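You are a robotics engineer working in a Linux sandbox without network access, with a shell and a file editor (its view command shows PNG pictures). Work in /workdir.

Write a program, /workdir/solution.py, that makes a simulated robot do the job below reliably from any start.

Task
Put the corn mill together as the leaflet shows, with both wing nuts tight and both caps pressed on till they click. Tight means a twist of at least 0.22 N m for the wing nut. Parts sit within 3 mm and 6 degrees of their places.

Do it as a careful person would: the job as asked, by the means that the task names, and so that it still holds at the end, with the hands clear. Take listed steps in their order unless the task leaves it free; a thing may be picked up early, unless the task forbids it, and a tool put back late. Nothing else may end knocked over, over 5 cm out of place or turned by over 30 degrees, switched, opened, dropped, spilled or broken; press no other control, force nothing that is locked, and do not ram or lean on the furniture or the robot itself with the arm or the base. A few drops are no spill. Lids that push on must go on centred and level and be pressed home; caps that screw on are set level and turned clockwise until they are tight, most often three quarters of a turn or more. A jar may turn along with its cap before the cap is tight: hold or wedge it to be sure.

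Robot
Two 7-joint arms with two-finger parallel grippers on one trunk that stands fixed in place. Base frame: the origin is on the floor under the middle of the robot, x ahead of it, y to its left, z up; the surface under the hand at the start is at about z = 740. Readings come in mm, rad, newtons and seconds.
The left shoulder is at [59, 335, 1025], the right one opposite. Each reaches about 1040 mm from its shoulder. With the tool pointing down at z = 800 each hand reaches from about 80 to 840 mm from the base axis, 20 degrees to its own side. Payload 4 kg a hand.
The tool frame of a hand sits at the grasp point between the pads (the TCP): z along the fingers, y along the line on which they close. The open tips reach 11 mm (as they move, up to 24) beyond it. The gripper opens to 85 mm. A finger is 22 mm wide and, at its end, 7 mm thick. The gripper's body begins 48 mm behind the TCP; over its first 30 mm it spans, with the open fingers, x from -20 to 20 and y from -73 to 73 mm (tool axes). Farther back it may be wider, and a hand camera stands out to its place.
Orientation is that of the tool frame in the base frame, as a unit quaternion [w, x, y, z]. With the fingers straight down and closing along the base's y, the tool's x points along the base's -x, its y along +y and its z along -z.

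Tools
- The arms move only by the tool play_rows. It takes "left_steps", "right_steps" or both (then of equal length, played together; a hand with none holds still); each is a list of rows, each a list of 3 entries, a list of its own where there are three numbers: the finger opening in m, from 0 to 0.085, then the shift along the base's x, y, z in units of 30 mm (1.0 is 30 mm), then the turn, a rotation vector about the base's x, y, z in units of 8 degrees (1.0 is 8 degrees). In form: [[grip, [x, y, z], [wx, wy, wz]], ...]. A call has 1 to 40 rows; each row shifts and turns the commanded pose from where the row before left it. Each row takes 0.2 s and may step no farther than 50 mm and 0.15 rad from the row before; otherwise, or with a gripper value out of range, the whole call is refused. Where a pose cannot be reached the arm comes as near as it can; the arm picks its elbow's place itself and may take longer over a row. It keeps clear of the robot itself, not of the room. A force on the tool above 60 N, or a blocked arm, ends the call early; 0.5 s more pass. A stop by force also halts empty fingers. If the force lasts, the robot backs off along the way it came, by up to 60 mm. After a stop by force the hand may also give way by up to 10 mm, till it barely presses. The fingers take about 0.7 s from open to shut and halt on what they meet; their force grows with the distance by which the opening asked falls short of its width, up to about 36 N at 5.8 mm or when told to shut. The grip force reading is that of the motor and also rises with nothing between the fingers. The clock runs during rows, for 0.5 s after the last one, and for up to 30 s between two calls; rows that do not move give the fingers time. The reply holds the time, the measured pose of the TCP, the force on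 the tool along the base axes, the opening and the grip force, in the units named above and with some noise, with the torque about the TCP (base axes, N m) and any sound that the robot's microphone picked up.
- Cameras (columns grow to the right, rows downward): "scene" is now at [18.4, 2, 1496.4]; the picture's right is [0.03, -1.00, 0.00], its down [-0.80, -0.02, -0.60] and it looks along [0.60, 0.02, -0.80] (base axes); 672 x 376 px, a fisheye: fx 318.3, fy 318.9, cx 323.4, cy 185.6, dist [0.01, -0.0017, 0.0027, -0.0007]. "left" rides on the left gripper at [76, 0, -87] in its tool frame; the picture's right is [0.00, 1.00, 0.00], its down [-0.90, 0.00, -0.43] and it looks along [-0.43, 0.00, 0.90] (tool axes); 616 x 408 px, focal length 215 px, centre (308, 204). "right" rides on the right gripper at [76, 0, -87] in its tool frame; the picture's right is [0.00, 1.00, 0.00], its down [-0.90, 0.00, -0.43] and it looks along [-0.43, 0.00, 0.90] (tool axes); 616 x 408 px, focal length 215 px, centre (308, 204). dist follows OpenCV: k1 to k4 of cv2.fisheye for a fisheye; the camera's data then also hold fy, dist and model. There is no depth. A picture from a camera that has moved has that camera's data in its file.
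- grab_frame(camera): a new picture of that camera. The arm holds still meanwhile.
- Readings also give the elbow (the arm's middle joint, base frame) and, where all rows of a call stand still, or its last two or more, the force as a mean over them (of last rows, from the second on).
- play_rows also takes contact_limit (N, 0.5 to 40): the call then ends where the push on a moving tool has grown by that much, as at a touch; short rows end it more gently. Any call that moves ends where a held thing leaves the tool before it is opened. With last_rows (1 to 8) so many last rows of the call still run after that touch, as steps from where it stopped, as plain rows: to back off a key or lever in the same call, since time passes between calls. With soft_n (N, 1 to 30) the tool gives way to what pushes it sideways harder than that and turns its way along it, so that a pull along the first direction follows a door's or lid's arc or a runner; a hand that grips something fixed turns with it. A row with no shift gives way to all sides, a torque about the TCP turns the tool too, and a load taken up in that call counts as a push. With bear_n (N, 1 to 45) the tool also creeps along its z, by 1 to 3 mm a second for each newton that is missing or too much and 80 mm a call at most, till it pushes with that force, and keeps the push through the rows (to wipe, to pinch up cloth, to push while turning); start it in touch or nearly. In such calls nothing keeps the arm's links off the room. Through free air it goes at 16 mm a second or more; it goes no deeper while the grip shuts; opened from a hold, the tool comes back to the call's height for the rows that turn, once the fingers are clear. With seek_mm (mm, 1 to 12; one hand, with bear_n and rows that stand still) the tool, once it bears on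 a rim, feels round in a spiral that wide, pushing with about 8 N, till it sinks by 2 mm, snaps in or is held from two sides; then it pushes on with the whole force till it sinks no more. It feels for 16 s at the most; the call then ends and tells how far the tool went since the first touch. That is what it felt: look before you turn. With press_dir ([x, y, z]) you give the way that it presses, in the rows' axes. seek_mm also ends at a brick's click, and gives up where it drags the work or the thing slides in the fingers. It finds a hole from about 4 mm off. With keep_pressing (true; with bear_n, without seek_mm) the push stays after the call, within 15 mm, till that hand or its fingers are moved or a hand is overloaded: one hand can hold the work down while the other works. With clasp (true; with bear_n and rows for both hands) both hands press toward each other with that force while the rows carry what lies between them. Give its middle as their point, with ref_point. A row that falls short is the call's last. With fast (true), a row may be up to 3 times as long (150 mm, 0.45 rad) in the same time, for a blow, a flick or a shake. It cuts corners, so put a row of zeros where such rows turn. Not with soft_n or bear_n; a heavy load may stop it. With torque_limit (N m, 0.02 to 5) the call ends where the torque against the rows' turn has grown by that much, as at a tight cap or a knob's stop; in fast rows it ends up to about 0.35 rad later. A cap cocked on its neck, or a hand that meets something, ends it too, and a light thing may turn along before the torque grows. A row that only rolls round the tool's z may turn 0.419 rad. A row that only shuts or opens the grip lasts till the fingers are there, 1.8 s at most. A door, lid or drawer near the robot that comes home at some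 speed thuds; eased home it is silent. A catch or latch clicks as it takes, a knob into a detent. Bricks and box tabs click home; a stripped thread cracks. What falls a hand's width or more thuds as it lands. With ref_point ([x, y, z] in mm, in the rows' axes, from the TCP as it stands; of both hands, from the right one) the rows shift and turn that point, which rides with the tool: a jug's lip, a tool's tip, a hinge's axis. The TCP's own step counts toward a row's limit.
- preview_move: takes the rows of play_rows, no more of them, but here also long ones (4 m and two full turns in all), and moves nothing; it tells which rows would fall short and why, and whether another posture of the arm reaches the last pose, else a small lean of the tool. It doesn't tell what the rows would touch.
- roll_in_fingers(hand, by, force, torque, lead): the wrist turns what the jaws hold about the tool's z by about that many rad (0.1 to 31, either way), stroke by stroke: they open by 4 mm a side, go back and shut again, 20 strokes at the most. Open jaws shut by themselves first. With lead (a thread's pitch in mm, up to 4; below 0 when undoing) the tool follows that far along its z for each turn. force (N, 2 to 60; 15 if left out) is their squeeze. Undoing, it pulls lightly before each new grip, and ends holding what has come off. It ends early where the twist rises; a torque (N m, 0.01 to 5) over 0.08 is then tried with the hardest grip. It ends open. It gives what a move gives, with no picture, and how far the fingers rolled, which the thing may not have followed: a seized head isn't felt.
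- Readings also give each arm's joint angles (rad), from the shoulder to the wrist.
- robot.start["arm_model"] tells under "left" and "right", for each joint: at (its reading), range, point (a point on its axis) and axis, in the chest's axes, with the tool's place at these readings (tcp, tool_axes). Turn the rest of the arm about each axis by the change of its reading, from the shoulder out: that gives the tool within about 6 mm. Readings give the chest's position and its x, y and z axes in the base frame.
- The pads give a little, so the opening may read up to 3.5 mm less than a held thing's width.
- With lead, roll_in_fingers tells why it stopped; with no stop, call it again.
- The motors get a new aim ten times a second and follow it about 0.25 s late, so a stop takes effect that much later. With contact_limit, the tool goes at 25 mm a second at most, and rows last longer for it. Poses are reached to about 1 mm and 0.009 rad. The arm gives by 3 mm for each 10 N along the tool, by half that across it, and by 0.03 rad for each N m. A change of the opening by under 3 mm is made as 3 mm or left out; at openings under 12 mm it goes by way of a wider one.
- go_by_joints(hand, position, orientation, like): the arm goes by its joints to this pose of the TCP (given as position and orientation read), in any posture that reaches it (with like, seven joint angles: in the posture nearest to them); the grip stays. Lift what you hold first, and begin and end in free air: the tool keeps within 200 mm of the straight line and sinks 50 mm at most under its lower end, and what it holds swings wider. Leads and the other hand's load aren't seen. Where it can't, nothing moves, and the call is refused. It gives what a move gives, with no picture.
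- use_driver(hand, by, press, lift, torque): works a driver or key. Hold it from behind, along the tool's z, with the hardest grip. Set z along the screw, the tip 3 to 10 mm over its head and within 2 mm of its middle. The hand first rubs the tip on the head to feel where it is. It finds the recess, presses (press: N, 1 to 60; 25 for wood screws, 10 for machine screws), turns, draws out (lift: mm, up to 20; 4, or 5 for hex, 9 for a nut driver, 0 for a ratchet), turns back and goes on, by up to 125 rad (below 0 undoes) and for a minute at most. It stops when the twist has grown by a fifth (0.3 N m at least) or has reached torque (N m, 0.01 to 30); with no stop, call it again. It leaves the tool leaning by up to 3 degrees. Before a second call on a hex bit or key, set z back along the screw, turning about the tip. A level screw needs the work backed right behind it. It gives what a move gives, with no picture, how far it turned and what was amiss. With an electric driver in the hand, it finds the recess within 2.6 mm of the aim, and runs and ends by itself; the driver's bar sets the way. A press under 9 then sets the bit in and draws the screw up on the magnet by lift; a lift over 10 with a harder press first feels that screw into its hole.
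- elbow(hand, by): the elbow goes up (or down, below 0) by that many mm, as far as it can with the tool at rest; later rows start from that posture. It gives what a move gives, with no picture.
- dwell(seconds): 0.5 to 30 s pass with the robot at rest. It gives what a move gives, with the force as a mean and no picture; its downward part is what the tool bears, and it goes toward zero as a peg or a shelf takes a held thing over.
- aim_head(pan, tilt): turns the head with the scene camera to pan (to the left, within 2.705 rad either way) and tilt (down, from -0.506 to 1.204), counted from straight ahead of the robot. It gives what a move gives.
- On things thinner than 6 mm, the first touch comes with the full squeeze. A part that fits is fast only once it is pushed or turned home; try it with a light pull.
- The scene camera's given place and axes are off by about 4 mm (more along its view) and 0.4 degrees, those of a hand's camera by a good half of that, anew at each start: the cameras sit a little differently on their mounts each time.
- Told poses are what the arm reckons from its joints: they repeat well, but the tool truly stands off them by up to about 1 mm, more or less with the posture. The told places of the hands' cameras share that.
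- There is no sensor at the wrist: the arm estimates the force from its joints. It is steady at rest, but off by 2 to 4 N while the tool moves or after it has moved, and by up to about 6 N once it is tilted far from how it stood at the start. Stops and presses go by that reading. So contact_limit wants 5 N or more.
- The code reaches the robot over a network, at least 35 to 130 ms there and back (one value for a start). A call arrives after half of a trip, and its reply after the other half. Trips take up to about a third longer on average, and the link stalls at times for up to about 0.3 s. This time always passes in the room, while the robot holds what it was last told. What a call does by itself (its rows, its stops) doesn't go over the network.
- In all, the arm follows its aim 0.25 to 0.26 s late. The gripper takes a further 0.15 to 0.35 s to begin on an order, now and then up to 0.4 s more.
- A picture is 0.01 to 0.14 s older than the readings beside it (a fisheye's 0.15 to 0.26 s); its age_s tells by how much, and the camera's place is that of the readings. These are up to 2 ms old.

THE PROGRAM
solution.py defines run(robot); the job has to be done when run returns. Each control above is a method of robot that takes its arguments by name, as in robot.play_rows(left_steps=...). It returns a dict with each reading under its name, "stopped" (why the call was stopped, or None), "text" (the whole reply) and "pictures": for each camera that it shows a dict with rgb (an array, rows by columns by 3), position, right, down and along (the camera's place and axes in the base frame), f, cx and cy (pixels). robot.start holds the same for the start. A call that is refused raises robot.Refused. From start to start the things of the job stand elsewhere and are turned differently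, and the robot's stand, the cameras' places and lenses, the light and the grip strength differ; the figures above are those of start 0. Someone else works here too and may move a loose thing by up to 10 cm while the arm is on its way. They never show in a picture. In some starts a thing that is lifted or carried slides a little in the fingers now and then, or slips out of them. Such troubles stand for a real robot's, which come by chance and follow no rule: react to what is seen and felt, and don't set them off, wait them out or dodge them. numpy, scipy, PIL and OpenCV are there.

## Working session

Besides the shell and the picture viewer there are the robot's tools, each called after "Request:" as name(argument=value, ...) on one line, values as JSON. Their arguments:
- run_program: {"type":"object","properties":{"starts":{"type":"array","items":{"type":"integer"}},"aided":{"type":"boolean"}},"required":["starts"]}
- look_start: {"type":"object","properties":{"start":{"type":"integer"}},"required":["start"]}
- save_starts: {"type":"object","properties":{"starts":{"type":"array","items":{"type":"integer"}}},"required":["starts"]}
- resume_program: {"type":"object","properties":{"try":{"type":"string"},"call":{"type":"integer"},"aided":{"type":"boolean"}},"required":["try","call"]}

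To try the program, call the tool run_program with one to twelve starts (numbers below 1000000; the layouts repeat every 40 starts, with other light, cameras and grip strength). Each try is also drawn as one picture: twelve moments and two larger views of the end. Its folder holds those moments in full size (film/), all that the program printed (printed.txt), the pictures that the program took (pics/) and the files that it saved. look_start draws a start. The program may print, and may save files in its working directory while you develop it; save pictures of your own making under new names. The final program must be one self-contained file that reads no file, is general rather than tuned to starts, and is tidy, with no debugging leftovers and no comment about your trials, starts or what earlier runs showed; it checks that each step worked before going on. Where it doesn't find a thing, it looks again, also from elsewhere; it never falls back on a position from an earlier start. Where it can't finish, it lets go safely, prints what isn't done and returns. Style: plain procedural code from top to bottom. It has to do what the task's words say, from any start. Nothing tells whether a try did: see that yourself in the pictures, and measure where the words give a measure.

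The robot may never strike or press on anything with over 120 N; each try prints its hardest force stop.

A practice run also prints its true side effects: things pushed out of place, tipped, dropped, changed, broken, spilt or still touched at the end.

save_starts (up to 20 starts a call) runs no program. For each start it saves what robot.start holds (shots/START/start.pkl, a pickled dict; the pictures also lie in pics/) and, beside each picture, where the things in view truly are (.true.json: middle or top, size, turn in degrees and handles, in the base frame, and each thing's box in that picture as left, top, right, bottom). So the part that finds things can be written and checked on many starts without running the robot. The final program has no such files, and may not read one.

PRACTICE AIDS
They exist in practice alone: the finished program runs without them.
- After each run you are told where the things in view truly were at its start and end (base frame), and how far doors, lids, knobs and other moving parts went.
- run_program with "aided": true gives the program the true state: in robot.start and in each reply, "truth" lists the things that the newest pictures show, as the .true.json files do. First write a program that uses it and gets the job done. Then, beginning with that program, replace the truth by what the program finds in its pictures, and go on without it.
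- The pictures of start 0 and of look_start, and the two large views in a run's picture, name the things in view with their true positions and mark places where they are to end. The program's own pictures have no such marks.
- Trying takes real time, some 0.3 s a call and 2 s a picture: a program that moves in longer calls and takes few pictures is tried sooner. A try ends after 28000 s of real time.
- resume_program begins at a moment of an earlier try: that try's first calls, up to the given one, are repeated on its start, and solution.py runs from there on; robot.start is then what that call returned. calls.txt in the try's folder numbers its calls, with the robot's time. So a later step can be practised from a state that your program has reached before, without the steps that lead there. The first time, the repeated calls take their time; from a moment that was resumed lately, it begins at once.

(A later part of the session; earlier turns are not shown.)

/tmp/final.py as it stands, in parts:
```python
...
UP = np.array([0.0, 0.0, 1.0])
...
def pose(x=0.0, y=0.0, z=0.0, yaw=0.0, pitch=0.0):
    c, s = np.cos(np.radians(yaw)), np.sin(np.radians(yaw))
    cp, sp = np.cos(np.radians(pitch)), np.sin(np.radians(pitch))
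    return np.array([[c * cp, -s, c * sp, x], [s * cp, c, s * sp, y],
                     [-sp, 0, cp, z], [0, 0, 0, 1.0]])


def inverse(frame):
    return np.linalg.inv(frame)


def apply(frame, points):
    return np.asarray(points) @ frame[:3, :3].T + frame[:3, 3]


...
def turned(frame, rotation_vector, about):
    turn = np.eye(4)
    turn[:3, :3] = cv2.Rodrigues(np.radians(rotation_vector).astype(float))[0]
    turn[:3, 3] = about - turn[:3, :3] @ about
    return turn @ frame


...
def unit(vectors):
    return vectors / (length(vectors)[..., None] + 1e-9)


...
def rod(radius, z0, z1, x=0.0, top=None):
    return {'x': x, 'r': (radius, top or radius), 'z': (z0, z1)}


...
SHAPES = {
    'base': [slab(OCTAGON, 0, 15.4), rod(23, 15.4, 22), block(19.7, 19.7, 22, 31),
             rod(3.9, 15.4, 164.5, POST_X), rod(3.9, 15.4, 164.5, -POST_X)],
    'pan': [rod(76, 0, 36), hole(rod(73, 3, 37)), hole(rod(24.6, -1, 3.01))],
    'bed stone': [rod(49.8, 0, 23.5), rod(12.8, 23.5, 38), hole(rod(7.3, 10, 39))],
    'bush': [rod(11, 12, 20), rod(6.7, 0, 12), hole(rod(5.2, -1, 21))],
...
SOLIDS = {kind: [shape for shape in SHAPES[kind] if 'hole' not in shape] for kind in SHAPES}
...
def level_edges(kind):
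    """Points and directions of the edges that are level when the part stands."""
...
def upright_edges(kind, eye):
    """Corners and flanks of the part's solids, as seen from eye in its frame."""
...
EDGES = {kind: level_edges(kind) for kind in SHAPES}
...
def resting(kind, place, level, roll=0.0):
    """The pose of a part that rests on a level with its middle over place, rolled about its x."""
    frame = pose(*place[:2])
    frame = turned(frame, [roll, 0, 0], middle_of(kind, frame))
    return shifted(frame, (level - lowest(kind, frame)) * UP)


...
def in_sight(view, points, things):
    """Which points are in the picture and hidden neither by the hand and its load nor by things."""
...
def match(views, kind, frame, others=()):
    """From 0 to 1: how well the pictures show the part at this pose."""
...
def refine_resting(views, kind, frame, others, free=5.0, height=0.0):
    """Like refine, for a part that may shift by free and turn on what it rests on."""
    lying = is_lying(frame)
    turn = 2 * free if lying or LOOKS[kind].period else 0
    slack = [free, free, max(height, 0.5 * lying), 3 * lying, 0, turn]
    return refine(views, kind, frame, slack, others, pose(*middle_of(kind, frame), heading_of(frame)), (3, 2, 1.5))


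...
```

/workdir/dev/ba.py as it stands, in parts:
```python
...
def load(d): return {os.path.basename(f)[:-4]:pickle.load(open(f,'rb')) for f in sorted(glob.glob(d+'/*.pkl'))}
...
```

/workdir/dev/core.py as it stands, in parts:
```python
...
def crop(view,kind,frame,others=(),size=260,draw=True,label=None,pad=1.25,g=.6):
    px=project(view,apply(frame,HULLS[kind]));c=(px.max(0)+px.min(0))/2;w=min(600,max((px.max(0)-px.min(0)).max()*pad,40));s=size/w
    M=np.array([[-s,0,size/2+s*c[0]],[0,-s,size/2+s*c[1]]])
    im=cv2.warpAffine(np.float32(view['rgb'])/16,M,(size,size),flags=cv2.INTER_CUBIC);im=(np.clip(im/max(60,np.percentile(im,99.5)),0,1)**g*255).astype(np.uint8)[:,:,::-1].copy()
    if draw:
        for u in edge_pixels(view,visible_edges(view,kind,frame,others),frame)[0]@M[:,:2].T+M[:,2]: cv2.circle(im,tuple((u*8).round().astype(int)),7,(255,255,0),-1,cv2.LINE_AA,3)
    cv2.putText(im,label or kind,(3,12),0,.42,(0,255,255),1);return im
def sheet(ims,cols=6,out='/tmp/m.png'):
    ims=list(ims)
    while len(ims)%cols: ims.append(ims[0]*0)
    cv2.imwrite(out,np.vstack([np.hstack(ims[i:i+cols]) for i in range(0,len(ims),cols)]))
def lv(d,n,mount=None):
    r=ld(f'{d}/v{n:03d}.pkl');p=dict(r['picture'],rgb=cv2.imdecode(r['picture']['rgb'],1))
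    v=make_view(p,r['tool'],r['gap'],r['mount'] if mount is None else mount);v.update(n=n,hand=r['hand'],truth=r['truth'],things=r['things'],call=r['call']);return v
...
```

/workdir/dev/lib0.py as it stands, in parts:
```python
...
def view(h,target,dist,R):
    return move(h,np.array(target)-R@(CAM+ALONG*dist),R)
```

```bash
cd /workdir/dev; X='plan ' ./sl 045_start25 '== step 16' 50; echo; X='plan ' ./sl 046_start25 '.' 30; echo;  X='plan ' ./sl 047_start25 '.' 40; python3 - <<'E'
import json,glob
for f in glob.glob('/workdir/shots/25/pics/*.true.json'):
    for t in json.load(open(f))['things']:
        if 'cap' in t['name']: print(f,t)
E
```

```text
== step 16 black cap call 620 t 1191
   sight black cap [150] 0.83 [0.65] <678.0 -50.2 740.0 yaw 0.0> [ 0.11 -0.35 0. ]
   sight black cap [150, 151] 0.78 [0.64 0.57] <677.7 -50.1 755.0 yaw 180.0 tilt 180.0> [-0.24 0.07 15. ]
   sight black cap [152] 0.75 [0.58] <678.1 -50.7 755.0 yaw -94.3 tilt 178.7> [ 0.4 -0.59 -0.01]
   sight black cap [152, 153] 0.68 [0.58 0.48] <678.0 -50.5 754.9 yaw -94.6 tilt 177.8> [-0.1 0.21 -0.11]
    #630 1224 r cont=9 [678.8 -50. 766.6] yaw 175.5 F [1.3 0.8 1.3] Tz 0 gap 40.8 | 
   gripped black cap 154 20.7 moved [ 0.94 -0.07 -0.13] held [-1.7 0.27 10.72] 0.27
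   load 155 slide 5 gain 0.22 SLID
    #636 1236 r cont=9 [373. -22.7 775.5] yaw 90.3 F [3.4 3.8 1. ] Tz -0.1 gap 20.7 | STOP13 force
   sight black cap [156] 0.06 [0.23] <373.5 -24.1 765.0 yaw 4.0 tilt 180.0> [ 1.21 -1.37 -0. ]
   seek black cap [372.32 -22.76 750. ] [157, 158, 159] (0.9623 <373.4 -23.3 750.0 yaw 0.0>)
      closer [160, 161, 162] 0.7945 <373.4 -23.2 750.0 yaw 0.0> 0.7945 <373.4 -23.2 750.0 yaw 0.0>
   sight black cap [163] 0.92 [0.72] <373.3 -21.8 750.0 yaw 0.0> [-0.1 1.46 0. ]
   sight black cap [163, 164] 0.73 [0.79 0.51] <373.2 -30.9 759.9 yaw -179.9 tilt 88.3> [-0.11 -9.16 9.89]
   sight black cap [165] 0.83 [0.65] <373.2 -31.3 760.0 yaw 178.3 tilt 89.6> [-0.02 -0.35 0.07]
   sight black cap [165, 166] 0.87 [0.66 0.71] <373.4 -31.5 759.8 yaw -179.7 tilt 89.1> [ 0.25 -0.26 -0.17]
    #666 1313 l cont=9 [373.4 -14.3 776.4] yaw -89.9 F [0.6 0.1 0.2] Tz -0.19 gap 41.1 | 
   gripped black cap 167 20.7 moved [ 0.04 -0.77 -0.38] held [-8.82 0.02 22.97] 0.53
   load 168 slide 0.5 gain 0 
    #674 1332 l cont=9 [388.9 108.4 771. ] yaw 45.1 F [-0.4 -0.8 -0.3] Tz -0.1 gap 20.7 | STOP13 force
   sight black cap [169] 1.09 [0.85] <377.6 96.7 750.0 yaw -45.0> [-0.1 -0.47 0. ]
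   sight black cap [169, 170] 0.92 [0.85 0.59] <377.9 96.7 750.0 yaw -45.0> [0.25 0.1 0. ]
    #683 1347 l cont=9 [377.9 97. 778.7] yaw 102.4 F [-0.9 1. 0.5] Tz -0.13 gap 41.1 | 
   gripped black cap 171 20.4 moved [-0.07 -0.14 0. ] held [ 5.41 0.08 28.19] 0.46
== step 16h black cap call 686 t 1350
   load 172 slide 0 gain 0 
    #690 1358 l cont=9 [531.8 -29.8 961.9] yaw 95.1 F [-0.3 -0.1 0. ] Tz -0.19 gap 20.4 | STOP14 force
   lower 182 -> 183.2 [ 0.22 -0.96]
   load 173 slide -1.5 gain 0.01 
   home 174 0.8158
    #698 1367 l cont=8 [531.4 -30.1 974.4] yaw 94.9 F [-1. 1.4 0.7] Tz -0.07 gap 0 | STOP9 force
    #699 1368 l bear=10 [532.1 -29.4 974. ] yaw 94.9 F [-1.5 1. 9.7] Tz -0.07 gap 0 | 
   pressed 10 [ 0.57 -0.48 1.32]
    #700 1370 l bear=15 [532.2 -29.8 973.8] yaw 94.9 F [-2. 1.1 15.1] Tz -0.11 gap 0 | 
   pressed 15 [ 0.67 -0.88 1.12]
    #701 1372 l bear=20 [532.5 -30.7 972.7] yaw 94.9 F [-2.3 1. 19.6] Tz -0.15 gap 0 | heard: snap
   pressed 20 [ 0.97 -1.78 0.02]
== step 17 grip call 703 t 1376
   sight grip [177] 1.18 [0.81] <446.1 -282.2 750.0 yaw 0.0> [ 0.85 -0.49 0. ]
   sight grip [177, 178] 1.16 [0.8 0.79] <445.7 -282.2 750.0 yaw 0.0> [-0.41 -0. 0. ]
    #716 1408 l cont=9 [ 446. -282.9 795.4] yaw 132.8 F [-0.1 -0.2 -0.4] Tz -0.12 gap 44.7 | 
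   gripped grip 179 23.7 moved [-0.22 -0.62 -0. ] held [-8.25 0.16 44.65] 0.38
== step 17h grip call 719 t 1411
   load 181 slide 0 gain 0 
    #725 1423 l cont=9 [ 528.7 -120.2 974.8] yaw 130.5 F [-0.7 0.1 3.1] Tz -0.14 gap 23.7 | STOP32 force
   lower 182 -> 179.4 [ 0.43 -1.66]
   load 182 slide -0.5 gain -0 
   home 183 1.104
== step 18 blue cap call 730 t 1427
   sight blue cap [186] 1.08 [0.79] <526.8 -316.6 750.0 yaw 0.0> [ 0.06 -0.01 0. ]

   load 94 slide -0.5 gain 0 
   post [ 0.03 -0.12] 0.51
    #283 538.1 r cont=12 [535.9 69.1 933.1] yaw 134.8 F [-3.1 -0.4 0.6] Tz -0.05 gap 15.9 | 
   wobbled 162.4
    #284 540.7 r cont=9 [535.9 69.5 923.8] yaw 134.9 F [2.4 0.4 6.4] Tz -0.04 gap 15.9 | 
   lower 148.5 -> 153.1 [-0.44 1.04]
RESULT 1 0 B 153.1 95 tilt 1.47 0.7591 [-0.12 -0.37 -0.27] 15.9
   load 97 slide 0 gain 0 
   post [ 0.01 -0.09] 0.45
    #291 548.5 r cont=9 [535.6 69.1 923.6] yaw 134.9 F [-0.2 -0.6 5. ] Tz 0 gap 15.9 | 
   lower 148.5 -> 152.9 [-0.59 0.14]
RESULT 1 0 A 152.9 98 tilt 1.521 0.7854 [-0.37 0. -0.51] 15.9
   load 100 slide -0.5 gain 0 
   post [ 0.03 -0.06] 0.47
    #298 560.7 r cont=12 [535.8 68.7 932.2] yaw 134.3 F [ 0.5 0.9 -1. ] Tz -0.01 gap 15.9 | 
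   wobbled 161.5
    #299 563.2 r cont=9 [535.6 68.5 923.7] yaw 134.8 F [2.6 0.7 4. ] Tz 0.04 gap 15.9 | 
   lower 148.5 -> 153 [-0.69 -0.51]
RESULT 1 90 B 153 101 tilt 2.235 0.7755 [-0.04 0. -0.17] 15.9
   load 103 slide -0.5 gain 0 
   post [ 0.02 -0.08] 0.47
    #306 571.4 r cont=9 [535.6 68.3 923.5] yaw 134.8 F [ 0.1 -1. 5.4] Tz 0.03 gap 15.9 | 
   lower 148.5 -> 152.8 [-0.64 -0.48]
RESULT 1 90 A 152.8 104 tilt 2.335 0.7286 [-0.13 -0.49 -0.26] 15.9
   load 106 slide -0.5 gain 0 
   post [ 0.03 -0.09] 0.49
    #313 583.6 r cont=12 [536.2 69. 932.3] yaw 134.5 F [-2.4 0.6 1.1] Tz 0.11 gap 15.9 | 
   wobbled 161.6
    #314 586.1 r cont=9 [536.1 68.8 923.7] yaw 134.6 F [-4.2 0.9 4. ] Tz 0.09 gap 15.9 | 
   lower 148.5 -> 153 [-0.26 0.13]

   load 94 slide -0.5 gain 0 
   post [-0.01 -0.06] 0.5
    #283 534.6 r cont=6 [537.3 69.5 935.7] yaw 134.6 F [1.3 0.4 0.8] Tz -0.02 gap 15.9 | STOP17 force
   lower 148.5 -> 165 [0.99 0.84]
    #284 537 r cont=6 [537.2 69.5 935.7] yaw 135.2 F [ 0.9 -0.6 1.3] Tz -0.03 gap 15.9 | STOP9 force
   lower 148.5 -> 165 [0.89 0.81]
   load 95 slide 0 gain 0 
    #288 542 r cont=6 [538.5 69.5 935.8] yaw 134.6 F [ 1.1 -0.3 3. ] Tz -0.06 gap 15.9 | STOP15 force
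   lower 148.5 -> 165.1 [2.16 0.98]
    #289 545.4 r cont=6 [538.7 69.7 935.8] yaw 134.7 F [ 0.1 -1.3 -0.2] Tz -0.18 gap 15.9 | STOP14 force
   lower 148.5 -> 165.1 [2.21 1.02]
    #292 550.9 r cont=6 [537.5 70.4 935.7] yaw 135.2 F [ 1.1 -1. -1.2] Tz 0.11 gap 15.9 | STOP17 force
   lower 148.5 -> 165 [1.19 1.71]
    #293 552.7 r cont=6 [537.6 70.2 935.7] yaw 134.6 F [ 0.2 -2.3 0.6] Tz -0.02 gap 15.9 | STOP7 force
   lower 148.5 -> 165 [1.28 1.72]
    #296 560.6 r cont=6 [535.5 69.6 923.7] yaw 134.5 F [ 1.9 -1. 2.8] Tz 0 gap 15.9 | 
   lower 148.5 -> 153 [-0.81 0.93]
RESULT 1.2 270 True 153 96 tilt 1.423 0.768 [-0.27 -0.32 -0.41] 15.9
   load 97 slide -0.5 gain 0 
   post [ 0.03 -0.03] 0.48
    #302 571.8 r cont=6 [535.6 69.4 923.5] yaw 134.8 F [1. 0.2 3.3] Tz 0.17 gap 15.9 | STOP30 force
   lower 148.5 -> 152.8 [-0.88 0.79]
   load 98 slide 1.5 gain 0.03 
RESULT 1.2 0 True 152.8 99 tilt 1.731 0.7675 [-0.29 -0.31 -0.45] 15.9
   load 100 slide -0.5 gain 0 
   post [ 0.08 -0.1 ] 0.48
    #309 583.8 r cont=6 [535.2 68.2 923.8] yaw 134.8 F [2.3 2.4 2.9] Tz -0.06 gap 15.9 | 
   lower 148.5 -> 153.1 [-1.19 -0.35]
   load 101 slide 0 gain 0 
RESULT 1.2 90 True 153.1 102 tilt 1.061 0.7432 [-0.2 -0.25 -0.34] 15.9
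   load 103 slide -0.5 gain 0 
   post [ 0.03 -0.07] 0.45
    #316 592.2 r cont=6 [537. 67.7 936. ] yaw 134.8 F [ 0.2 -2.2 0.6] Tz -0.13 gap 15.9 | STOP16 force
   lower 148.5 -> 165.3 [ 0.61 -0.94]
    #317 594.6 r cont=6 [536.9 67.7 936. ] yaw 134.6 F [ 1.6 -2.3 1.2] Tz -0.2 gap 15.9 | STOP9 force
   lower 148.5 -> 165.3 [ 0.66 -0.92]
   load 104 slide 0 gain 0 
    #321 599.5 r cont=6 [538.5 67.7 935.7] yaw 134.6 F [ 0.8 -1.5 0.4] Tz 0.01 gap 15.9 | STOP14 force
   lower 148.5 -> 165 [ 2.26 -0.92]
    #322 602.2 r cont=6 [538.6 67.7 935.6] yaw 135.0 F [ 3.1 1.4 -1.2] Tz 0.03 gap 15.9 | STOP11 force
```

```bash
cd /workdir/dev; sed -n 110,312p src/10_parts.py
```

```text
def hole(shape):
    return dict(shape, hole=True)


POST_X, PIN_X, WEIGHT_X = 98.0, 90.0, -48.0
OCTAGON = [(115.5, -30), (115.5, 30), (60, 61.5), (-60, 61.5),
           (-115.5, 30), (-115.5, -30), (-60, -61.5), (60, -61.5)]

# The mat's rails, pegs, socket and rest as (x, y, long, wide, high) in its own frame.
RAILS = [(-50, -170, 8, 44, 7), (90, -170, 8, 44, 7), (200, -170, 8, 30, 7), (250, -170, 8, 30, 7)]
SOCKET = (170, 50, 20, 20, 17)
FIXTURES = [*RAILS, (-85, -110, 7, 7, 9), (-35, -110, 7, 7, 9), (20, -110, 7, 7, 10), SOCKET,
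            (230, 50, 7, 7, 11), (285, 50, 7, 7, 11), (335, 50, 7, 7, 10), (235, -30, 5, 5, 9),
            (320, -30, 8, 30, 15)]

# Each part from the middle of its foot; a hole cuts the shapes that come before it.
SHAPES = {
    'base': [slab(OCTAGON, 0, 15.4), rod(23, 15.4, 22), block(19.7, 19.7, 22, 31),
             rod(3.9, 15.4, 164.5, POST_X), rod(3.9, 15.4, 164.5, -POST_X)],
    'pan': [rod(76, 0, 36), hole(rod(73, 3, 37)), hole(rod(24.6, -1, 3.01))],
    'bed stone': [rod(49.8, 0, 23.5), rod(12.8, 23.5, 38), hole(rod(7.3, 10, 39))],
    'bush': [rod(11, 12, 20), rod(6.7, 0, 12), hole(rod(5.2, -1, 21))],
    'spindle': [rod(4.9, 0, 110), block(12, 12, 20, 37.5), block(7, 7, 110, 132.5),
                rod(2.8, 132.5, 143.5)],
    'runner stone': [rod(49.9, 0, 23.5), rod(27.3, 23.5, 38), hole(rod(21.2, -1, 39)),
                     rod(13.2, 24, 38), block(44, 8, 24, 38), hole(block(12.8, 12.8, -1, 39))],
    'worm': [rod(9.6, 0, 30), hole(rod(5.3, -1, 31))],
    'hopper': [rod(52, 44, 60), rod(32, 14, 44, top=51.5), rod(32, 0, 14), hole(rod(49, 44, 61)),
               hole(rod(29, 14, 44.01, top=49)), hole(rod(29, -1, 14.01))],
    'tube': [rod(8.9, 0, 122), hole(rod(4.9, -1, 123))],
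    'bridge': [block(228, 32, 0, 10), hole(rod(7.3, -1, 11)),
               hole(rod(4.6, -1, 11, POST_X)), hole(rod(4.6, -1, 11, -POST_X))],
    'washer': [rod(8, 0, 1.6), hole(rod(4.3, -1, 3))],
    'wing nut': [*wing(1), *wing(-1), rod(8.2, 0, 11.8), hole(rod(4.7, -1, 12))],
    'crank': [block(148, 13.8, 15.2, 22, 26), rod(15.6, 11.7, 33.8, WEIGHT_X), rod(11, 0, 22),
              rod(3.9, 22, 66.5, PIN_X), rod(2.3, 66.5, 75, PIN_X), hole(block(7.4, 7.4, -1, 23))],
    'black cap': [rod(10.1, 0, 15)],
    'grip': [rod(11.7, 1, 43.2), hole(rod(4.2, -1, 45))],
    'blue cap': [rod(7.1, 0, 12), rod(7.1, 12, 14.3, top=5)],
    'mat': [block(868, 315, TABLE - MAT, 0, y=-60)],
    'fixtures': [block(long, wide, 0, high, x, y) for x, y, long, wide, high in FIXTURES],
    'post': [rod(3.9, 110, 164.5)],
}
SOLIDS = {kind: [shape for shape in SHAPES[kind] if 'hole' not in shape] for kind in SHAPES}


def shape_distance(shape, points):
    z0, z1 = shape['z']
    z = points[..., 2]
    if 'r' in shape:
        flat = np.sqrt((points[..., 0] - shape['x']) ** 2 + points[..., 1] ** 2)
        flat = flat - np.interp(z, shape['z'], shape['r'])
    else:
        share = np.clip((z - z0) / (z1 - z0), 0, 1)
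        flat = np.max([points[..., 0] * a + points[..., 1] * b - low - (high - low) * share
                       for (a, b), (low, high) in zip(shape['normals'], shape['offsets'])], 0)
    return np.maximum(flat, np.maximum(z0 - z, z - z1))


def part_distance(kind, points):
    """About how far points of the part's frame are from it; below 0 inside."""
    distance = np.inf
    for shape in SHAPES[kind]:
        if 'hole' in shape:
            distance = np.maximum(distance, -shape_distance(shape, points))
        else:
            distance = np.minimum(distance, shape_distance(shape, points))
    return distance


def contour(shape, z, spacing, most=36):
    """Points round a shape at the height z, with their outward normals."""
    if 'r' in shape:
        radius = np.interp(z, shape['z'], shape['r'])
        count = int(np.clip(2 * np.pi * radius / spacing, 12, 2 * most))
        angles = np.arange(count) * 2 * np.pi / count
        normals = np.c_[np.cos(angles), np.sin(angles)]
        points = normals * radius + [shape['x'], 0]
    else:
        points, normals = [], []
        low, high = shape['corners']
        corners = low + (high - low) * np.interp(z, shape['z'], (0, 1))
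        for a, b, normal in zip(corners, np.roll(corners, -1, 0), shape['normals']):
            count = int(np.clip(length(b - a) / spacing, 4, most))
            points += [a + (b - a) * (i + 1) / (count + 1) for i in range(count)]
            normals += [normal] * count
    return np.c_[points, np.full(len(points), z)], np.c_[normals, np.zeros(len(points))]


def level_edges(kind):
    """Points and directions of the edges that are level when the part stands."""
    heights = sorted({round(z, 1) for shape in SHAPES[kind] for z in shape['z']})
    found = []
    for shape, z in itertools.product(SHAPES[kind], heights):
        if shape['z'][0] <= z <= shape['z'][1]:
            points, normals = contour(shape, z, 1.8)
            inside = sum(part_distance(kind, points + a * normals + b * UP) < 0
                         for a in (-0.4, 0.4) for b in (-0.15, 0.15))
            found.append(np.c_[points, np.cross(UP, normals)][inside % 2 == 1])
    return np.unique(np.vstack(found).round(3), axis=0)


def upright_edges(kind, eye):
    """Corners and flanks of the part's solids, as seen from eye in its frame."""
    found = [np.zeros((0, 6))]
    for solid in SOLIDS[kind]:
        z0, z1 = solid['z']
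        if z1 - z0 < 5:
            continue
        if 'r' in solid:
            middle = np.array([solid['x'], 0])
            toward = eye[:2] - middle
            spread = np.arccos(min(1.0, max(solid['r']) / (length(toward) + 1e-9)))
            angles = np.arctan2(toward[1], toward[0]) + np.array([-spread, spread])
            sides = np.c_[np.cos(angles), np.sin(angles)] if spread > 0.3 else []
            lines = [[middle + side * r for r in solid['r']] for side in sides]
        else:
            lines = zip(*solid['corners'])
        count = int(min((z1 - z0) / 2.5, 30))
        for low, high in lines:
            a, b = np.r_[low, z0], np.r_[high, z1]
            points = np.linspace(a, b, count + 2)[1:-1]
            if abs(unit(eye - a) @ unit(b - a)) < 0.985:
                found.append(np.c_[points, np.tile(unit(b - a), (count, 1))])
    return np.vstack(found)


def hull_points(kind):
    """Points all over the part's outside and inside its wide hollows, to keep the hand clear of it."""
    found = []
    for shape in SHAPES[kind]:
        z0, z1 = shape['z']
        if 'hole' not in shape:
            found += [contour(shape, z, 6)[0] for z in np.linspace(z0, z1, int((z1 - z0) / 12) + 2)]
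        elif min(shape.get('r', [0])) > 25:
            found += [contour(shape, z, 6)[0] for z in (z0 + 1, z1 - 1)]
    return np.vstack(found)


EDGES = {kind: level_edges(kind) for kind in SHAPES}
HULLS = {kind: hull_points(kind) for kind in SHAPES}
# The worm's thread stands out from its core, but shows no steady edges.
HULLS['worm'][:, :2] *= 11 / 9.6
# The grip's ends are rounded, so it is longer than its edges show.
HULLS['grip'][:, 2] = np.interp(HULLS['grip'][:, 2], (1, 43.2), (0, 44))
HEIGHTS = {kind: HULLS[kind][:, 2].max() for kind in SHAPES}
RADII = {kind: length(HULLS[kind][:, :2]).max() for kind in SHAPES}


@functools.cache
def body_points(kind):
    """Points that fill the part."""
    ranges = [slice(low + 0.9, high, 2.0) for low, high in zip(HULLS[kind].min(0), HULLS[kind].max(0))]
    points = np.mgrid[ranges].reshape(3, -1).T
    return points[part_distance(kind, points) < 0]


def middle_of(kind, frame):
    return apply(frame, HEIGHTS[kind] / 2 * UP)


def lowest(kind, frame):
    return apply(frame, HULLS[kind])[:, 2].min()


def resting(kind, place, level, roll=0.0):
    """The pose of a part that rests on a level with its middle over place, rolled about its x."""
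    frame = pose(*place[:2])
    frame = turned(frame, [roll, 0, 0], middle_of(kind, frame))
    return shifted(frame, (level - lowest(kind, frame)) * UP)


def tip_reach(gap):
    """How far the finger tips reach beyond the TCP; they swing on 57 mm links."""
    return 24 - 57 + np.sqrt(57 ** 2 - (gap / 2 - 6) ** 2)


def hand_boxes(gap):
    """Boxes (x0, y0, z0, x1, y1, z1) round half of the hand and its camera, the finger tip first."""
    tip, inner = tip_reach(gap), gap / 2
    return np.array([
        (-11, inner, tip - 38, 11, inner + 7, tip),
        (-11, inner, tip - 45, 11, inner + 15, tip - 16),
        (-19, inner, -48, 19, inner + 32, tip - 38),
        (-19, min(inner, inner / 2 + 4), -48, 19, min(inner + 48, 73), tip - 50),
        (-20, -73, -78, 20, 73, -48),
        (-38, -73, -105, 38, 73, -78),
        (-46, -46, -250, 46, 46, -105),
        (-65, -65, -380, 65, 65, -250),
        (61, -15, -118, 99, 15, -82),
        (0, -48, -185, 75, 48, -140)])


def hand_distance(points, gap):
    """About how far points of the tool frame are from the hand."""
    folded = np.array([points[..., 0].ravel(), abs(points[..., 1]).ravel(), points[..., 2].ravel()])
    distances = [np.maximum(box[:3] - folded, folded - box[3:]).max(0) for box in hand_boxes(gap)[..., None]]
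    return np.min(distances, 0).reshape(points.shape[:-1])


def hand_depths(tool, gap):
    """The height of the lowest point of each of the hand's boxes."""
    return tool[2, 3] + (hand_boxes(gap).reshape(-1, 2, 3) * tool[2, :3]).min(1).sum(1)
```

```bash
cd /workdir/dev; cat src/20_fit.py
```

```text
# ---------------------------------------------------------------- fitting models to pictures

def packed(image):
    """An image of values under 8 in 16 bits, as sample takes it."""
    return np.int16(image * 4096)


def make_view(picture, tool=None, gap=85.0, mount=np.eye(4)):
    """A picture with its camera's pose; mount corrects the pose that is told."""
    camera = pose(*picture['position'])
    axes = np.c_[picture['right'], picture['down'], picture['along']]
    camera[:3, :3] = Rotation.from_matrix(axes).as_matrix()
    rgb = packed(cv2.GaussianBlur(np.float32(picture['rgb']) / 255, (0, 0), 0.7))
    return {'rgb': rgb, 'camera': camera @ mount, 'tool': tool, 'gap': gap, 'load': [], 'fields': {},
            'focal': np.array([picture['f'], picture.get('fy', picture['f'])]),
            'centre': np.array([picture['cx'], picture['cy']]) - 0.5,
            'fisheye': picture['dist'] if picture.get('model') == 'fisheye' else None}


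def project(view, points):
    axes, eye = view['camera'][:3, :3].T, view['camera'][:3, 3:]
    x, y, z = axes @ points.reshape(-1, 3).T - axes @ eye
    if view['fisheye'] is None:
        scale = 1 / np.maximum(z, 1.0)
    else:
        radius = np.hypot(x, y) + 1e-9
        angle = np.arctan2(radius, z)
        scale = angle * np.polyval([*view['fisheye'][::-1], 1], angle ** 2) / radius
    pixels = [centre + focal * side * scale for centre, focal, side in zip(view['centre'], view['focal'], (x, y))]
    return np.stack(pixels, -1).reshape(points.shape[:-1] + (2,))


def in_frame(view, pixels):
    high, wide, _ = view['rgb'].shape
    return (abs(pixels[..., 0] - wide / 2) < wide / 2 - 6) & (abs(pixels[..., 1] - high / 2) < high / 2 - 6)


def sample(image, pixels):
    flat = np.float32(pixels).reshape(-1, 2)
    padded = np.resize(flat, (len(flat) // 1024 + 1, 1024, 2))
    values = cv2.remap(image, padded, None, cv2.INTER_LINEAR, borderMode=cv2.BORDER_REPLICATE)
    values = np.float32(values.reshape(-1, *image.shape[2:])[:len(flat)]) / 4096
    return values.reshape(pixels.shape[:-1] + image.shape[2:])


def in_sight(view, points, things):
    """Which points are in the picture and hidden neither by the hand and its load nor by things."""
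    seen = in_frame(view, project(view, points))
    to_eye = view['camera'][:3, 3] - points
    steps = np.r_[0.8, 1.6, np.arange(2.5, 60, 2.5), np.arange(60, 220, 5)]
    steps = np.minimum(steps, length(to_eye)[:, None] - 10)
    rays = points[:, None] + unit(to_eye)[:, None] * steps[..., None]
    for kind, frame in [*things, *view['load']]:
        into = inverse(frame)
        ends, ways = apply(into, points)[:, :2], unit((to_eye @ into[:3, :3].T)[:, :2])
        nearest = ends + ways * np.maximum(-(ends * ways).sum(1), 0)[:, None]
        near = seen & (length(nearest) < RADII[kind] + 1)
        if near.any():
            seen[near] = (part_distance(kind, apply(into, rays[near])) > -0.08).all(1)
    if view['tool'] is not None:
        steps = np.minimum(np.arange(30, 150, 3), length(to_eye)[:, None] - 1)
        rays = view['camera'][:3, 3] - unit(to_eye)[:, None] * steps[..., None]
        local = apply(inverse(view['tool']), rays[seen])
        seen[seen] = (hand_distance(local, view['gap']) > 0.9).all(1)
    return seen


def visible_edges(view, kind, frame, others=()):
    """Points and directions, in the part's frame, of the edges that the view shows."""
    eye = apply(inverse(frame), view['camera'][:3, 3])
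    edges = np.vstack([EDGES[kind], upright_edges(kind, eye)])
    return edges[in_sight(view, apply(frame, edges[:, :3]), [(kind, frame), *others])]


def edge_pixels(view, edges, frame):
    """Where edges fall in the picture, and the directions across them."""
    pixels = project(view, apply(frame, edges[:, :3]))
    along = project(view, apply(frame, edges[:, :3] + 0.2 * edges[:, 3:])) - pixels
    return pixels, unit(along) @ [[0, -1], [1, 0]]


def contrast_image(rgb):
    """Brightness and two colour differences, on a scale that shade changes little."""
    mix = np.float32([[0.33, 0.34, 0.33], [0.8, -0.8, 0], [0.3, 0.3, -0.6]])
    return cv2.transform(cv2.log(rgb + np.float32(0.1)), mix)


def edge_directions(image):
    """For each pixel, how clearly an edge runs there and its doubled angle."""
    gx = cv2.Scharr(image, -1, 1, 0, scale=1 / 32)
    gy = cv2.Scharr(image, -1, 0, 1, scale=1 / 32)
    xx, yy, xy = (np.einsum('ijc,ijc->ij', a, b) for a, b in ((gx, gx), (gy, gy), (gx, gy)))
    return np.dstack([xx - yy, 2 * xy]) / (xx + yy + 0.04 ** 2)[..., None]


def edge_field(view, blur):
    if blur not in view['fields']:
        field = edge_directions(contrast_image(np.float32(view['rgb']) / 4096))
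        view['fields'][blur] = packed(cv2.GaussianBlur(field, (0, 0), blur))
    return view['fields'][blur]


def edge_scores(view, edges, frame, shifts, blur):
    """For each shift of the part, or of its points one by one, the summed agreement of its edges with the picture."""
    across = edge_pixels(view, edges, frame)[1]
    doubled = np.c_[across[:, 0] ** 2 - across[:, 1] ** 2, 2 * across[:, 0] * across[:, 1]]
    pixels = project(view, apply(frame, edges[:, :3]) + shifts.reshape(len(shifts), -1, 3))
    return np.einsum('spc,pc->s', sample(edge_field(view, blur), pixels), doubled)


def match(views, kind, frame, others=()):
    """From 0 to 1: how well the pictures show the part at this pose."""
    total, count = 0.0, 0
    for view in views:
        edges = visible_edges(view, kind, frame, others)
        total += edge_scores(view, edges, frame, np.zeros((1, 3)), 0.5)[0]
        count += len(edges)
    return total / max(count, 12)


def edge_offsets(view, pixels, across, reach):
    """How many pixels off the picture's edge lies at each point, and its weight."""
    steps = np.arange(-reach - 1, reach + 1.01, 0.25)
    lines = pixels[:, None] + steps[:, None] * across[:, None]
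    along = across[:, None] @ [[0, -1], [1, 0]]
    colours = sum(sample(view['rgb'], lines + k * along) for k in (-1, 0, 1)) / 3
    change = (colours[:, 4:] - colours[:, :-4]) / (colours.mean((1, 2))[:, None, None] + 0.1)
    slope = length(change + 1.5 * (change - change.mean(2, keepdims=True))) / 1.7
    steps, middle = steps[3:-3], slope[:, 1:-1]
    peaks = (middle >= slope[:, :-2]) & (middle > slope[:, 2:])
    best = (peaks * np.sqrt(middle) * np.exp(-(steps / reach) ** 2)).argmax(1)
    rows = np.arange(len(pixels))
    strength = middle[rows, best] * peaks[rows, best]
    crest = np.maximum(middle - 0.75 * strength[:, None], 0) * (abs(steps - steps[best, None]) < 1.1)
    offsets = (crest * steps).sum(1) / (crest.sum(1) + 1e-9)
    return offsets, strength ** 2 / (strength ** 2 + 0.08 ** 2)


def edge_equations(view, edges, frame, pivot, reach):
    """Weighted linear equations for the shift and the turn about pivot that fit a view."""
    pixels, across = edge_pixels(view, edges, frame)
    offsets, weights = edge_offsets(view, pixels, across, reach)
    points = apply(frame, edges[:, :3])
    by_shift = np.stack([((project(view, points + 0.1 * axis) - pixels) * across).sum(1) / 0.1
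                         for axis in np.eye(3)], 1)
    by_turn = np.radians(np.cross(points - pivot, by_shift))
    weights = np.sqrt(weights / (1 + (offsets / (0.3 * reach)) ** 2))
    return np.c_[by_shift, by_turn] * weights[:, None], offsets * weights


def group_edges(view, group, frame, others):
    """Like visible_edges, for parts (kind, pose in frame) that move as one."""
    placed = [(kind, frame @ local) for kind, local in group]
    found = []
    for i, (_, local) in enumerate(group):
        edges = visible_edges(view, *placed[i], [*others, *placed[:i], *placed[i + 1:]])
        found.append(np.c_[apply(local, edges[:, :3]), edges[:, 3:] @ local[:3, :3].T])
    return np.vstack(found)


def refine(views, kind, frame, slack, others=(), axes=None, reaches=(4, 3, 2, 2, 1.5, 1.5), riders=()):
    """Fits the pose; slack tells how freely it shifts along and turns about the axes."""
    axes = pose(*frame[:3, 3]) if axes is None else axes
    basis = np.kron(np.eye(2), axes[:3, :3]) * slack
    group = [(name, inverse(frame) @ place) for name, place in [(kind, frame), *riders]]
    moved = np.zeros(6)
    for step, reach in enumerate(reaches):
        if step % 3 == 0:
            edges = [group_edges(view, group, frame, others) for view in views]
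        equations = [edge_equations(view, shown, frame, axes[:3, 3], reach)
                     for view, shown in zip(views, edges)]
        a = np.vstack([rows for rows, _ in equations]) @ basis
        b = np.concatenate([values for _, values in equations])
        change = np.linalg.solve(a.T @ a + np.eye(6), a.T @ b - moved)
        moved += change
        change = basis @ change
        frame = shifted(turned(frame, change[3:], axes[:3, 3]), change[:3])
    return frame


def search(views, kind, frame, span, step, turns=(0,), others=(), lifts=(0,), blur=1.2):
    """The best pose on a level grid of shifts round frame, with turns about the vertical and lifts."""
    line = np.arange(-span, span + 0.01, step)
    shifts = np.array(list(itertools.product(line, line, lifts)))
    best = (-np.inf, frame)
    for turn in turns:
        trial = turned(frame, turn * UP, middle_of(kind, frame))
        edges = [visible_edges(view, kind, trial, others) for view in views]
        edges = [shown[::len(shown) // 150 + 1] for shown in edges]
        scores = sum(edge_scores(view, shown, trial, shifts, blur) for view, shown in zip(views, edges))
        scores = scores / max(sum(map(len, edges)), 12)
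        if scores.max() > best[0]:
            best = (scores.max(), shifted(trial, shifts[scores.argmax()]))
    return best[1]


def fit_mount(views, kind, frame):
    """The correction of a camera's told pose that makes its views of a standing part agree, and the part's pose."""
    edges = [visible_edges(view, kind, frame) for view in views]
    stiffness = np.diag(1 / np.repeat([2.0, 0.2, 20.0], 3) ** 2)
    mount, moved = np.eye(4), np.zeros(9)
    for reach in (7, 6, 5, 4, 3, 3, 2, 2, 1.5, 1.5):
        normal, right = stiffness, -stiffness @ moved
        for view, shown in zip(views, edges):
            camera = view['camera'] @ mount
            rows, values = edge_equations(dict(view, camera=camera), shown, frame, frame[:3, 3], reach)
            about_eye = rows[:, 3:] + np.radians(np.cross(frame[:3, 3] - camera[:3, 3], rows[:, :3]))
            a = np.c_[-rows[:, :3] @ camera[:3, :3], -about_eye @ camera[:3, :3], rows[:, [0, 1, 5]]]
            normal, right = normal + a.T @ a, right + a.T @ values
        change = np.linalg.solve(normal, right)
        moved += change
        mount = mount @ shifted(turned(np.eye(4), change[3:6], np.zeros(3)), change[:3])
        frame = shifted(frame, (*change[6:8], 0)) @ pose(yaw=change[8])
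    return mount, frame
```

```bash
cd /workdir/dev; cat > a_.py <<'E'
exec(open('core.py').read())
d='/workdir/runs/045_start25'
ims=[]
k='black cap'
up=pose(678,-50.2,740)
for n in (150,151,152,153,154):
    v=lv(d,n); ims+= [crop(v,k,up,draw=False,label=str(n),pad=1.8,g=.45,size=250)]
ly=turned(resting(k,(373.4,-24),750,90),180*UP,np.array([373.4,-24,750]))
for n in (157,158,159,160,161,162,163,164,165,166,167):
    v=lv(d,n); ims+= [crop(v,k,ly,draw=False,label=str(n),pad=1.8,g=.45,size=250)]
up=pose(377.9,96.7,750)
for n in (169,170,171):
    v=lv(d,n); ims+= [crop(v,k,up,draw=False,label=str(n),pad=1.8,g=.45,size=250),crop(v,k,up,draw=True,label=str(n),pad=1.8,g=.45,size=250)]
v=lv(d,166); ims+= [crop(v,k,ly,draw=True,label='166',pad=1.8,g=.45,size=250)]
v=lv(d,165); ims+= [crop(v,k,ly,draw=True,label='165',pad=1.8,g=.45,size=250)]
sheet(ims,6)
E
python3 a_.py; python3 - <<'E'
import json,glob
seen=set()
for f in sorted(glob.glob('/workdir/shots/*/pics/*.true.json')):
    for t in json.load(open(f))['things']:
        if 'black' in t['name'] and f.split('/')[3] not in seen: seen.add(f.split('/')[3]); print(f.split('/')[3],t['centre'],t.get('size'),t['foot_top_z'])
E
```

```text
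(no output)
```

View /tmp/m.png

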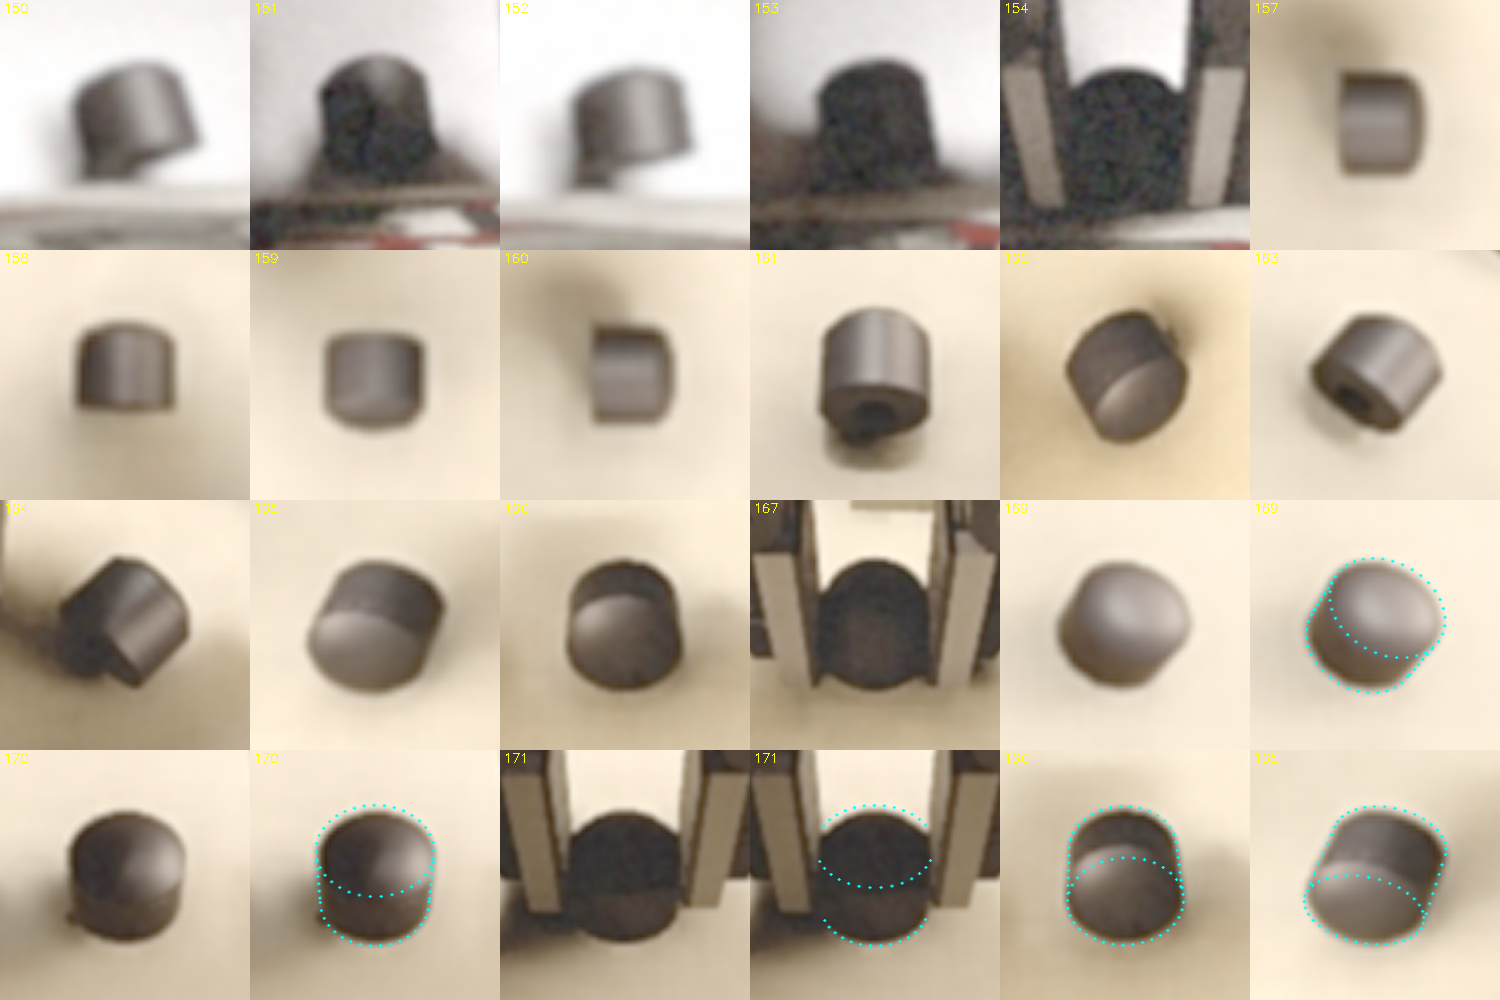

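```bash
cd /workdir/dev; cat src/35_stray.py; cat > a_.py <<'E'
exec(open('core.py').read())
k='black cap'
DOME={}
def dome_edges(kind, eye):
    if kind not in DOME: return np.zeros((0,6))
    z0,zc,a,b=DOME[kind]; c=np.array([0,0,zc]); s=np.array([a,a,b])
    e=(eye-c)/s; u=unit(np.cross(UP,e)); w=unit(np.cross(e,u))
    t=np.linspace(0,np.pi,int(a*1.8))[:,None]
    p=c+s*(e/(e@e)+np.sqrt(1-1/(e@e))*(np.cos(t)*u+np.sin(t)*w))
    d=unit(s*(-np.sin(t)*u+np.cos(t)*w))
    return np.c_[p,d][p[:,2]>z0]
def visible_edges(view, kind, frame, others=()):
    eye = apply(inverse(frame), view['camera'][:3, 3])
    edges = np.vstack([EDGES[kind], upright_edges(kind, eye), dome_edges(kind,eye)])
    return edges[in_sight(view, apply(frame, edges[:, :3]), [(kind, frame), *others])]
d='/workdir/runs/045_start25'
V=[lv(d,n) for n in range(157,167)]; U=[lv(d,n) for n in (169,170)]
ly=turned(resting(k,(373.4,-24),750,90),180*UP,np.array([373.4,-24,750]))
for r in (9.7,9.9,10.1):
 for z0 in (12.5,13,13.5,14):
  SHAPES[k]=SOLIDS[k]=[rod(r,0,z0)];EDGES[k]=level_edges(k);row=[]
  for top in (15.5,16,16.5,17):
    h=top-z0;R=(r*r+h*h)/2/h
    for D in ((z0,top-R,R,R),(z0,z0,r,h)):
        DOME[k]=D
        f=refine_resting(V,k,ly,[]);f=refine_resting(V,k,f,[])
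        row.append(match(V,k,f))
  g=refine_resting(U,k,pose(377.9,96.7,750),[])
  print(r,z0,np.array(row).round(3)*100,round(match(U,k,g),3))
E
python3 a_.py
```

```text
# ---------------------------------------------------------------- finding a part that rests on other things

GRID, MARGIN = 3.0, 40
TWO_ENDED = ('tube', 'worm', 'grip', 'washer', 'bridge')
STEEPEST = {'pan': 45, 'bed stone': 50, 'runner stone': 50, 'hopper': 100, 'spindle': 120, 'washer': 30,
            'tube': 90, 'worm': 90, 'grip': 90}


def flipped(kind, frame):
    return frame @ pose(z=HEIGHTS[kind], pitch=180)


def squared(kind, frame):
    """A pose that looks the same, with a two-ended part the right way up and a round part's x level."""
    if kind in TWO_ENDED and frame[2, 2] < -0.1:
        frame = flipped(kind, frame)
    if not LOOKS[kind].period or kind == 'spindle' and is_lying(frame):
        frame = frame @ pose(yaw=np.degrees(np.arctan2(-frame[2, 0], frame[2, 1])))
    return frame


def without_known(view, known):
    """A copy of a view in which the edges of known things count for nothing."""
    field = edge_directions(contrast_image(np.float32(view['rgb']) / 4096))
    for thing in known:
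        edges = visible_edges(view, *thing, [other for other in known if other is not thing])
        spacing, onward = max(RADII[thing[0]] / 36, 1.5), np.c_[edges[:, 3:], 0 * edges[:, 3:]]
        edges = np.vstack([edges + along * onward for along in np.arange(-spacing, spacing, 0.7)])
        pixels, across = edge_pixels(view, edges, thing[1])
        doubled = np.c_[across[:, 0] ** 2 - across[:, 1] ** 2, 2 * across[:, 0] * across[:, 1]]
        for aside in np.arange(-2, 2.1, 0.67):
            x, y = np.clip(np.rint(pixels + aside * across), 0, np.array(field.shape[1::-1]) - 1).astype(int).T
            field[y, x] *= ((unit(field[y, x]) * doubled).sum(1) < 0.5)[:, None]
    return dict(view, fields={blur: packed(cv2.GaussianBlur(field, (0, 0), blur)) for blur in (0.5, 1.2)})


def relief(points, corner, size):
    """The height of the highest point in each cell of a square grid."""
    cells = np.floor((points[:, :2] - corner) / GRID).astype(int)
    inside = ((cells >= 0) & (cells < size)).all(1)
    heights = np.full((size, size), -np.inf, np.float32)
    np.maximum.at(heights, tuple(cells[inside].T), np.float32(points[inside, 2]))
    return heights


def attitudes(kind, level):
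    """The turns about its middle, level ones or tilted ones, at which to look for a part."""
    step = min(np.degrees(8 / max(RADII[kind], HEIGHTS[kind] / 2)), 24)
    rolls, pitches = (0, *{**ROLLS, 'crank': (90, 270), 'bridge': (90,)}.get(kind, ())), (0,)
    if kind in ('crank', 'bridge'):
        pitches = (0, 4) if level else (-4, 9, -9, 17, -17, 27, -27)
    elif not level:
        rolls = np.arange(STEEPEST.get(kind, 160), 0, -step)
        pitches = (0, 35, -35) if kind == 'wing nut' else (0,)
    for roll, pitch in itertools.product(rolls, pitches):
        share = 1 if kind in ('crank', 'bridge', 'wing nut') else abs(np.sin(np.radians(roll)))
        for yaw in np.linspace(0, 360, int(360 * share / step) + 1, endpoint=False):
            yield pose(yaw=yaw, pitch=pitch) @ turned(pose(z=-HEIGHTS[kind] / 2), [roll, 0, 0], np.zeros(3))


def resting_shifts(kind, attitude, ground, corner):
    """The shifts that set a part on the ground, a relief, with its weight between the points that bear it."""
    points = apply(attitude, body_points(kind))
    reach = int(abs(points[:, :2]).max() / GRID) + 1
    under = relief(points * [1, 1, -1], -(reach + 0.5) * GRID, 2 * reach + 1)
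    x, y = np.nonzero(under > -np.inf)
    x, y = x[::len(x) // 500 + 1], y[::len(x) // 500 + 1]
    size = len(ground) - 2 * MARGIN
    heights = np.lib.stride_tricks.sliding_window_view(ground, (size, size))[x + MARGIN - reach, y + MARGIN - reach]
    heights = heights.reshape(len(x), -1) + under[x, y, None]
    levels = heights.max(0)
    ways = np.array([pose(yaw=yaw)[:2, 0] for yaw in heading_of(attitude) + np.arange(0, 360, 45)])
    beyond = ways @ ((np.c_[x, y] - reach) * GRID - points[:, :2].mean(0)).T > -GRID
    steady = (np.float32(beyond) @ np.float32(heights > levels - 4.5)).all(0)
    cells = np.mgrid[:size, :size].reshape(2, -1).T
    return np.c_[corner + (cells + MARGIN + 0.5) * GRID, levels][steady]


def rough_fits(views, kind, place, ground, corner, level):
    """For each attitude, the score and pose of the best place on the ground."""
    for attitude in attitudes(kind, level):
        shifts = resting_shifts(kind, attitude, ground, corner) - place
        frame, weights = shifted(attitude, place), np.ones(len(shifts))
        if LOOKS[kind].colour and len(shifts):
            points = apply(frame, body_points(kind)[::len(body_points(kind)) // 12]) + shifts[:, None]
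            shares = [sample(colour_map(view, LOOKS[kind].colour), project(view, points)) for view in views]
            weights = 0.3 + np.mean(shares, (0, 2))
            best = np.argsort(-weights)[:300]
            shifts, weights = shifts[best], weights[best]
        if len(shifts):
            edges = [visible_edges(view, kind, frame) for view in views]
            edges = [shown[::len(shown) // 70 + 1] for shown in edges]
            scores = weights * sum(edge_scores(view, shown, frame, shifts, 1.2) for view, shown in zip(views, edges))
            yield scores.max() / max(sum(map(len, edges)), 12), shifted(frame, shifts[scores.argmax()])


def fit_freely(views, bare, kind, frame, known):
    """The best fit near frame at any height and tilt; bare are the views without the known things' edges."""
    slack = [4, 4, 4, 8, 8, 8 * bool(LOOKS[kind].period)]
    frame = refine(views, kind, frame, slack, known, frame @ pose(z=HEIGHTS[kind] / 2), (4, 4, 3, 3, 2, 2, 1.5))
    return likeness(views + bare, kind, frame, known), squared(kind, frame)


def find_astray(views, bare, kind, place, span, scene):
    """Fits of a part within span of place that may rest on the things of the scene or lean on them."""
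    half, fits = int(span / GRID) + MARGIN, []
    corner = place[:2] - half * GRID
    ground = relief(np.vstack([apply(frame, body_points(name)) for name, frame in scene]), corner, 2 * half)
    ground = np.maximum(ground + 2, TABLE + 1)
    for level in (True, False):
        rough = rough_fits(bare, kind, np.r_[place[:2], MAT + 40], ground, corner, level)
        for _, frame in sorted(rough, key=lambda fit: -fit[0])[:8]:
            fits.append(fit_freely(views, bare, kind, frame, scene[2:]))
        if fits and best_fit(fits)[0] > SURE:
            break
    return fits


def fit_on_guide(views, bare, kind, seat, known):
    """The fit of a part that has come down its guide, to its seat or nearly."""
    turns = range(0, LOOKS[kind].period or 1, 5) if kind != 'bridge' else (0,)
    frame = search(bare, kind, seat, 4, 2, turns, known, range(0, 25, 2))
    frame = refine(views, kind, frame, [2, 2, 1, 0, 0, 3 * bool(LOOKS[kind].period)], known)
    score, askew = fit_freely(views, bare, kind, frame, known)
    return best_fit([(likeness(views + bare, kind, frame, known), frame), (score - 0.1, askew)])
9.7 12.5 [65.2 68.9 66.5 69.2 67.1 69.  67.2 68.1] 0.758
9.7 13 [67.6 70.7 68.4 71.  69.2 70.8 69.7 70. ] 0.774
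9.7 13.5 [68.2 70.8 68.8 70.9 69.5 70.7 70.2 70.4] 0.782
9.7 14 [66.4 69.3 66.9 69.5 67.5 69.5 68.1 69.2] 0.782
9.9 12.5 [65.3 68.9 66.3 69.2 67.  68.8 67.3 68. ] 0.794
9.9 13 [67.3 70.5 68.2 70.8 68.9 70.6 69.3 70. ] 0.8
9.9 13.5 [68.  70.7 68.5 70.9 69.4 70.8 70.  70.6] 0.801
9.9 14 [66.8 69.5 67.3 69.7 67.7 69.8 68.5 69.6] 0.794
10.1 12.5 [64.7 68.6 65.9 68.8 66.5 68.5 66.8 67.8] 0.812
10.1 13 [66.6 70.2 67.6 70.3 68.4 70.1 68.8 69.6] 0.815
10.1 13.5 [67.4 70.5 67.9 70.6 68.8 70.6 69.4 70.3] 0.811
10.1 14 [66.6 69.6 67.1 69.9 67.5 70.  68.4 69.9] 0.799
```

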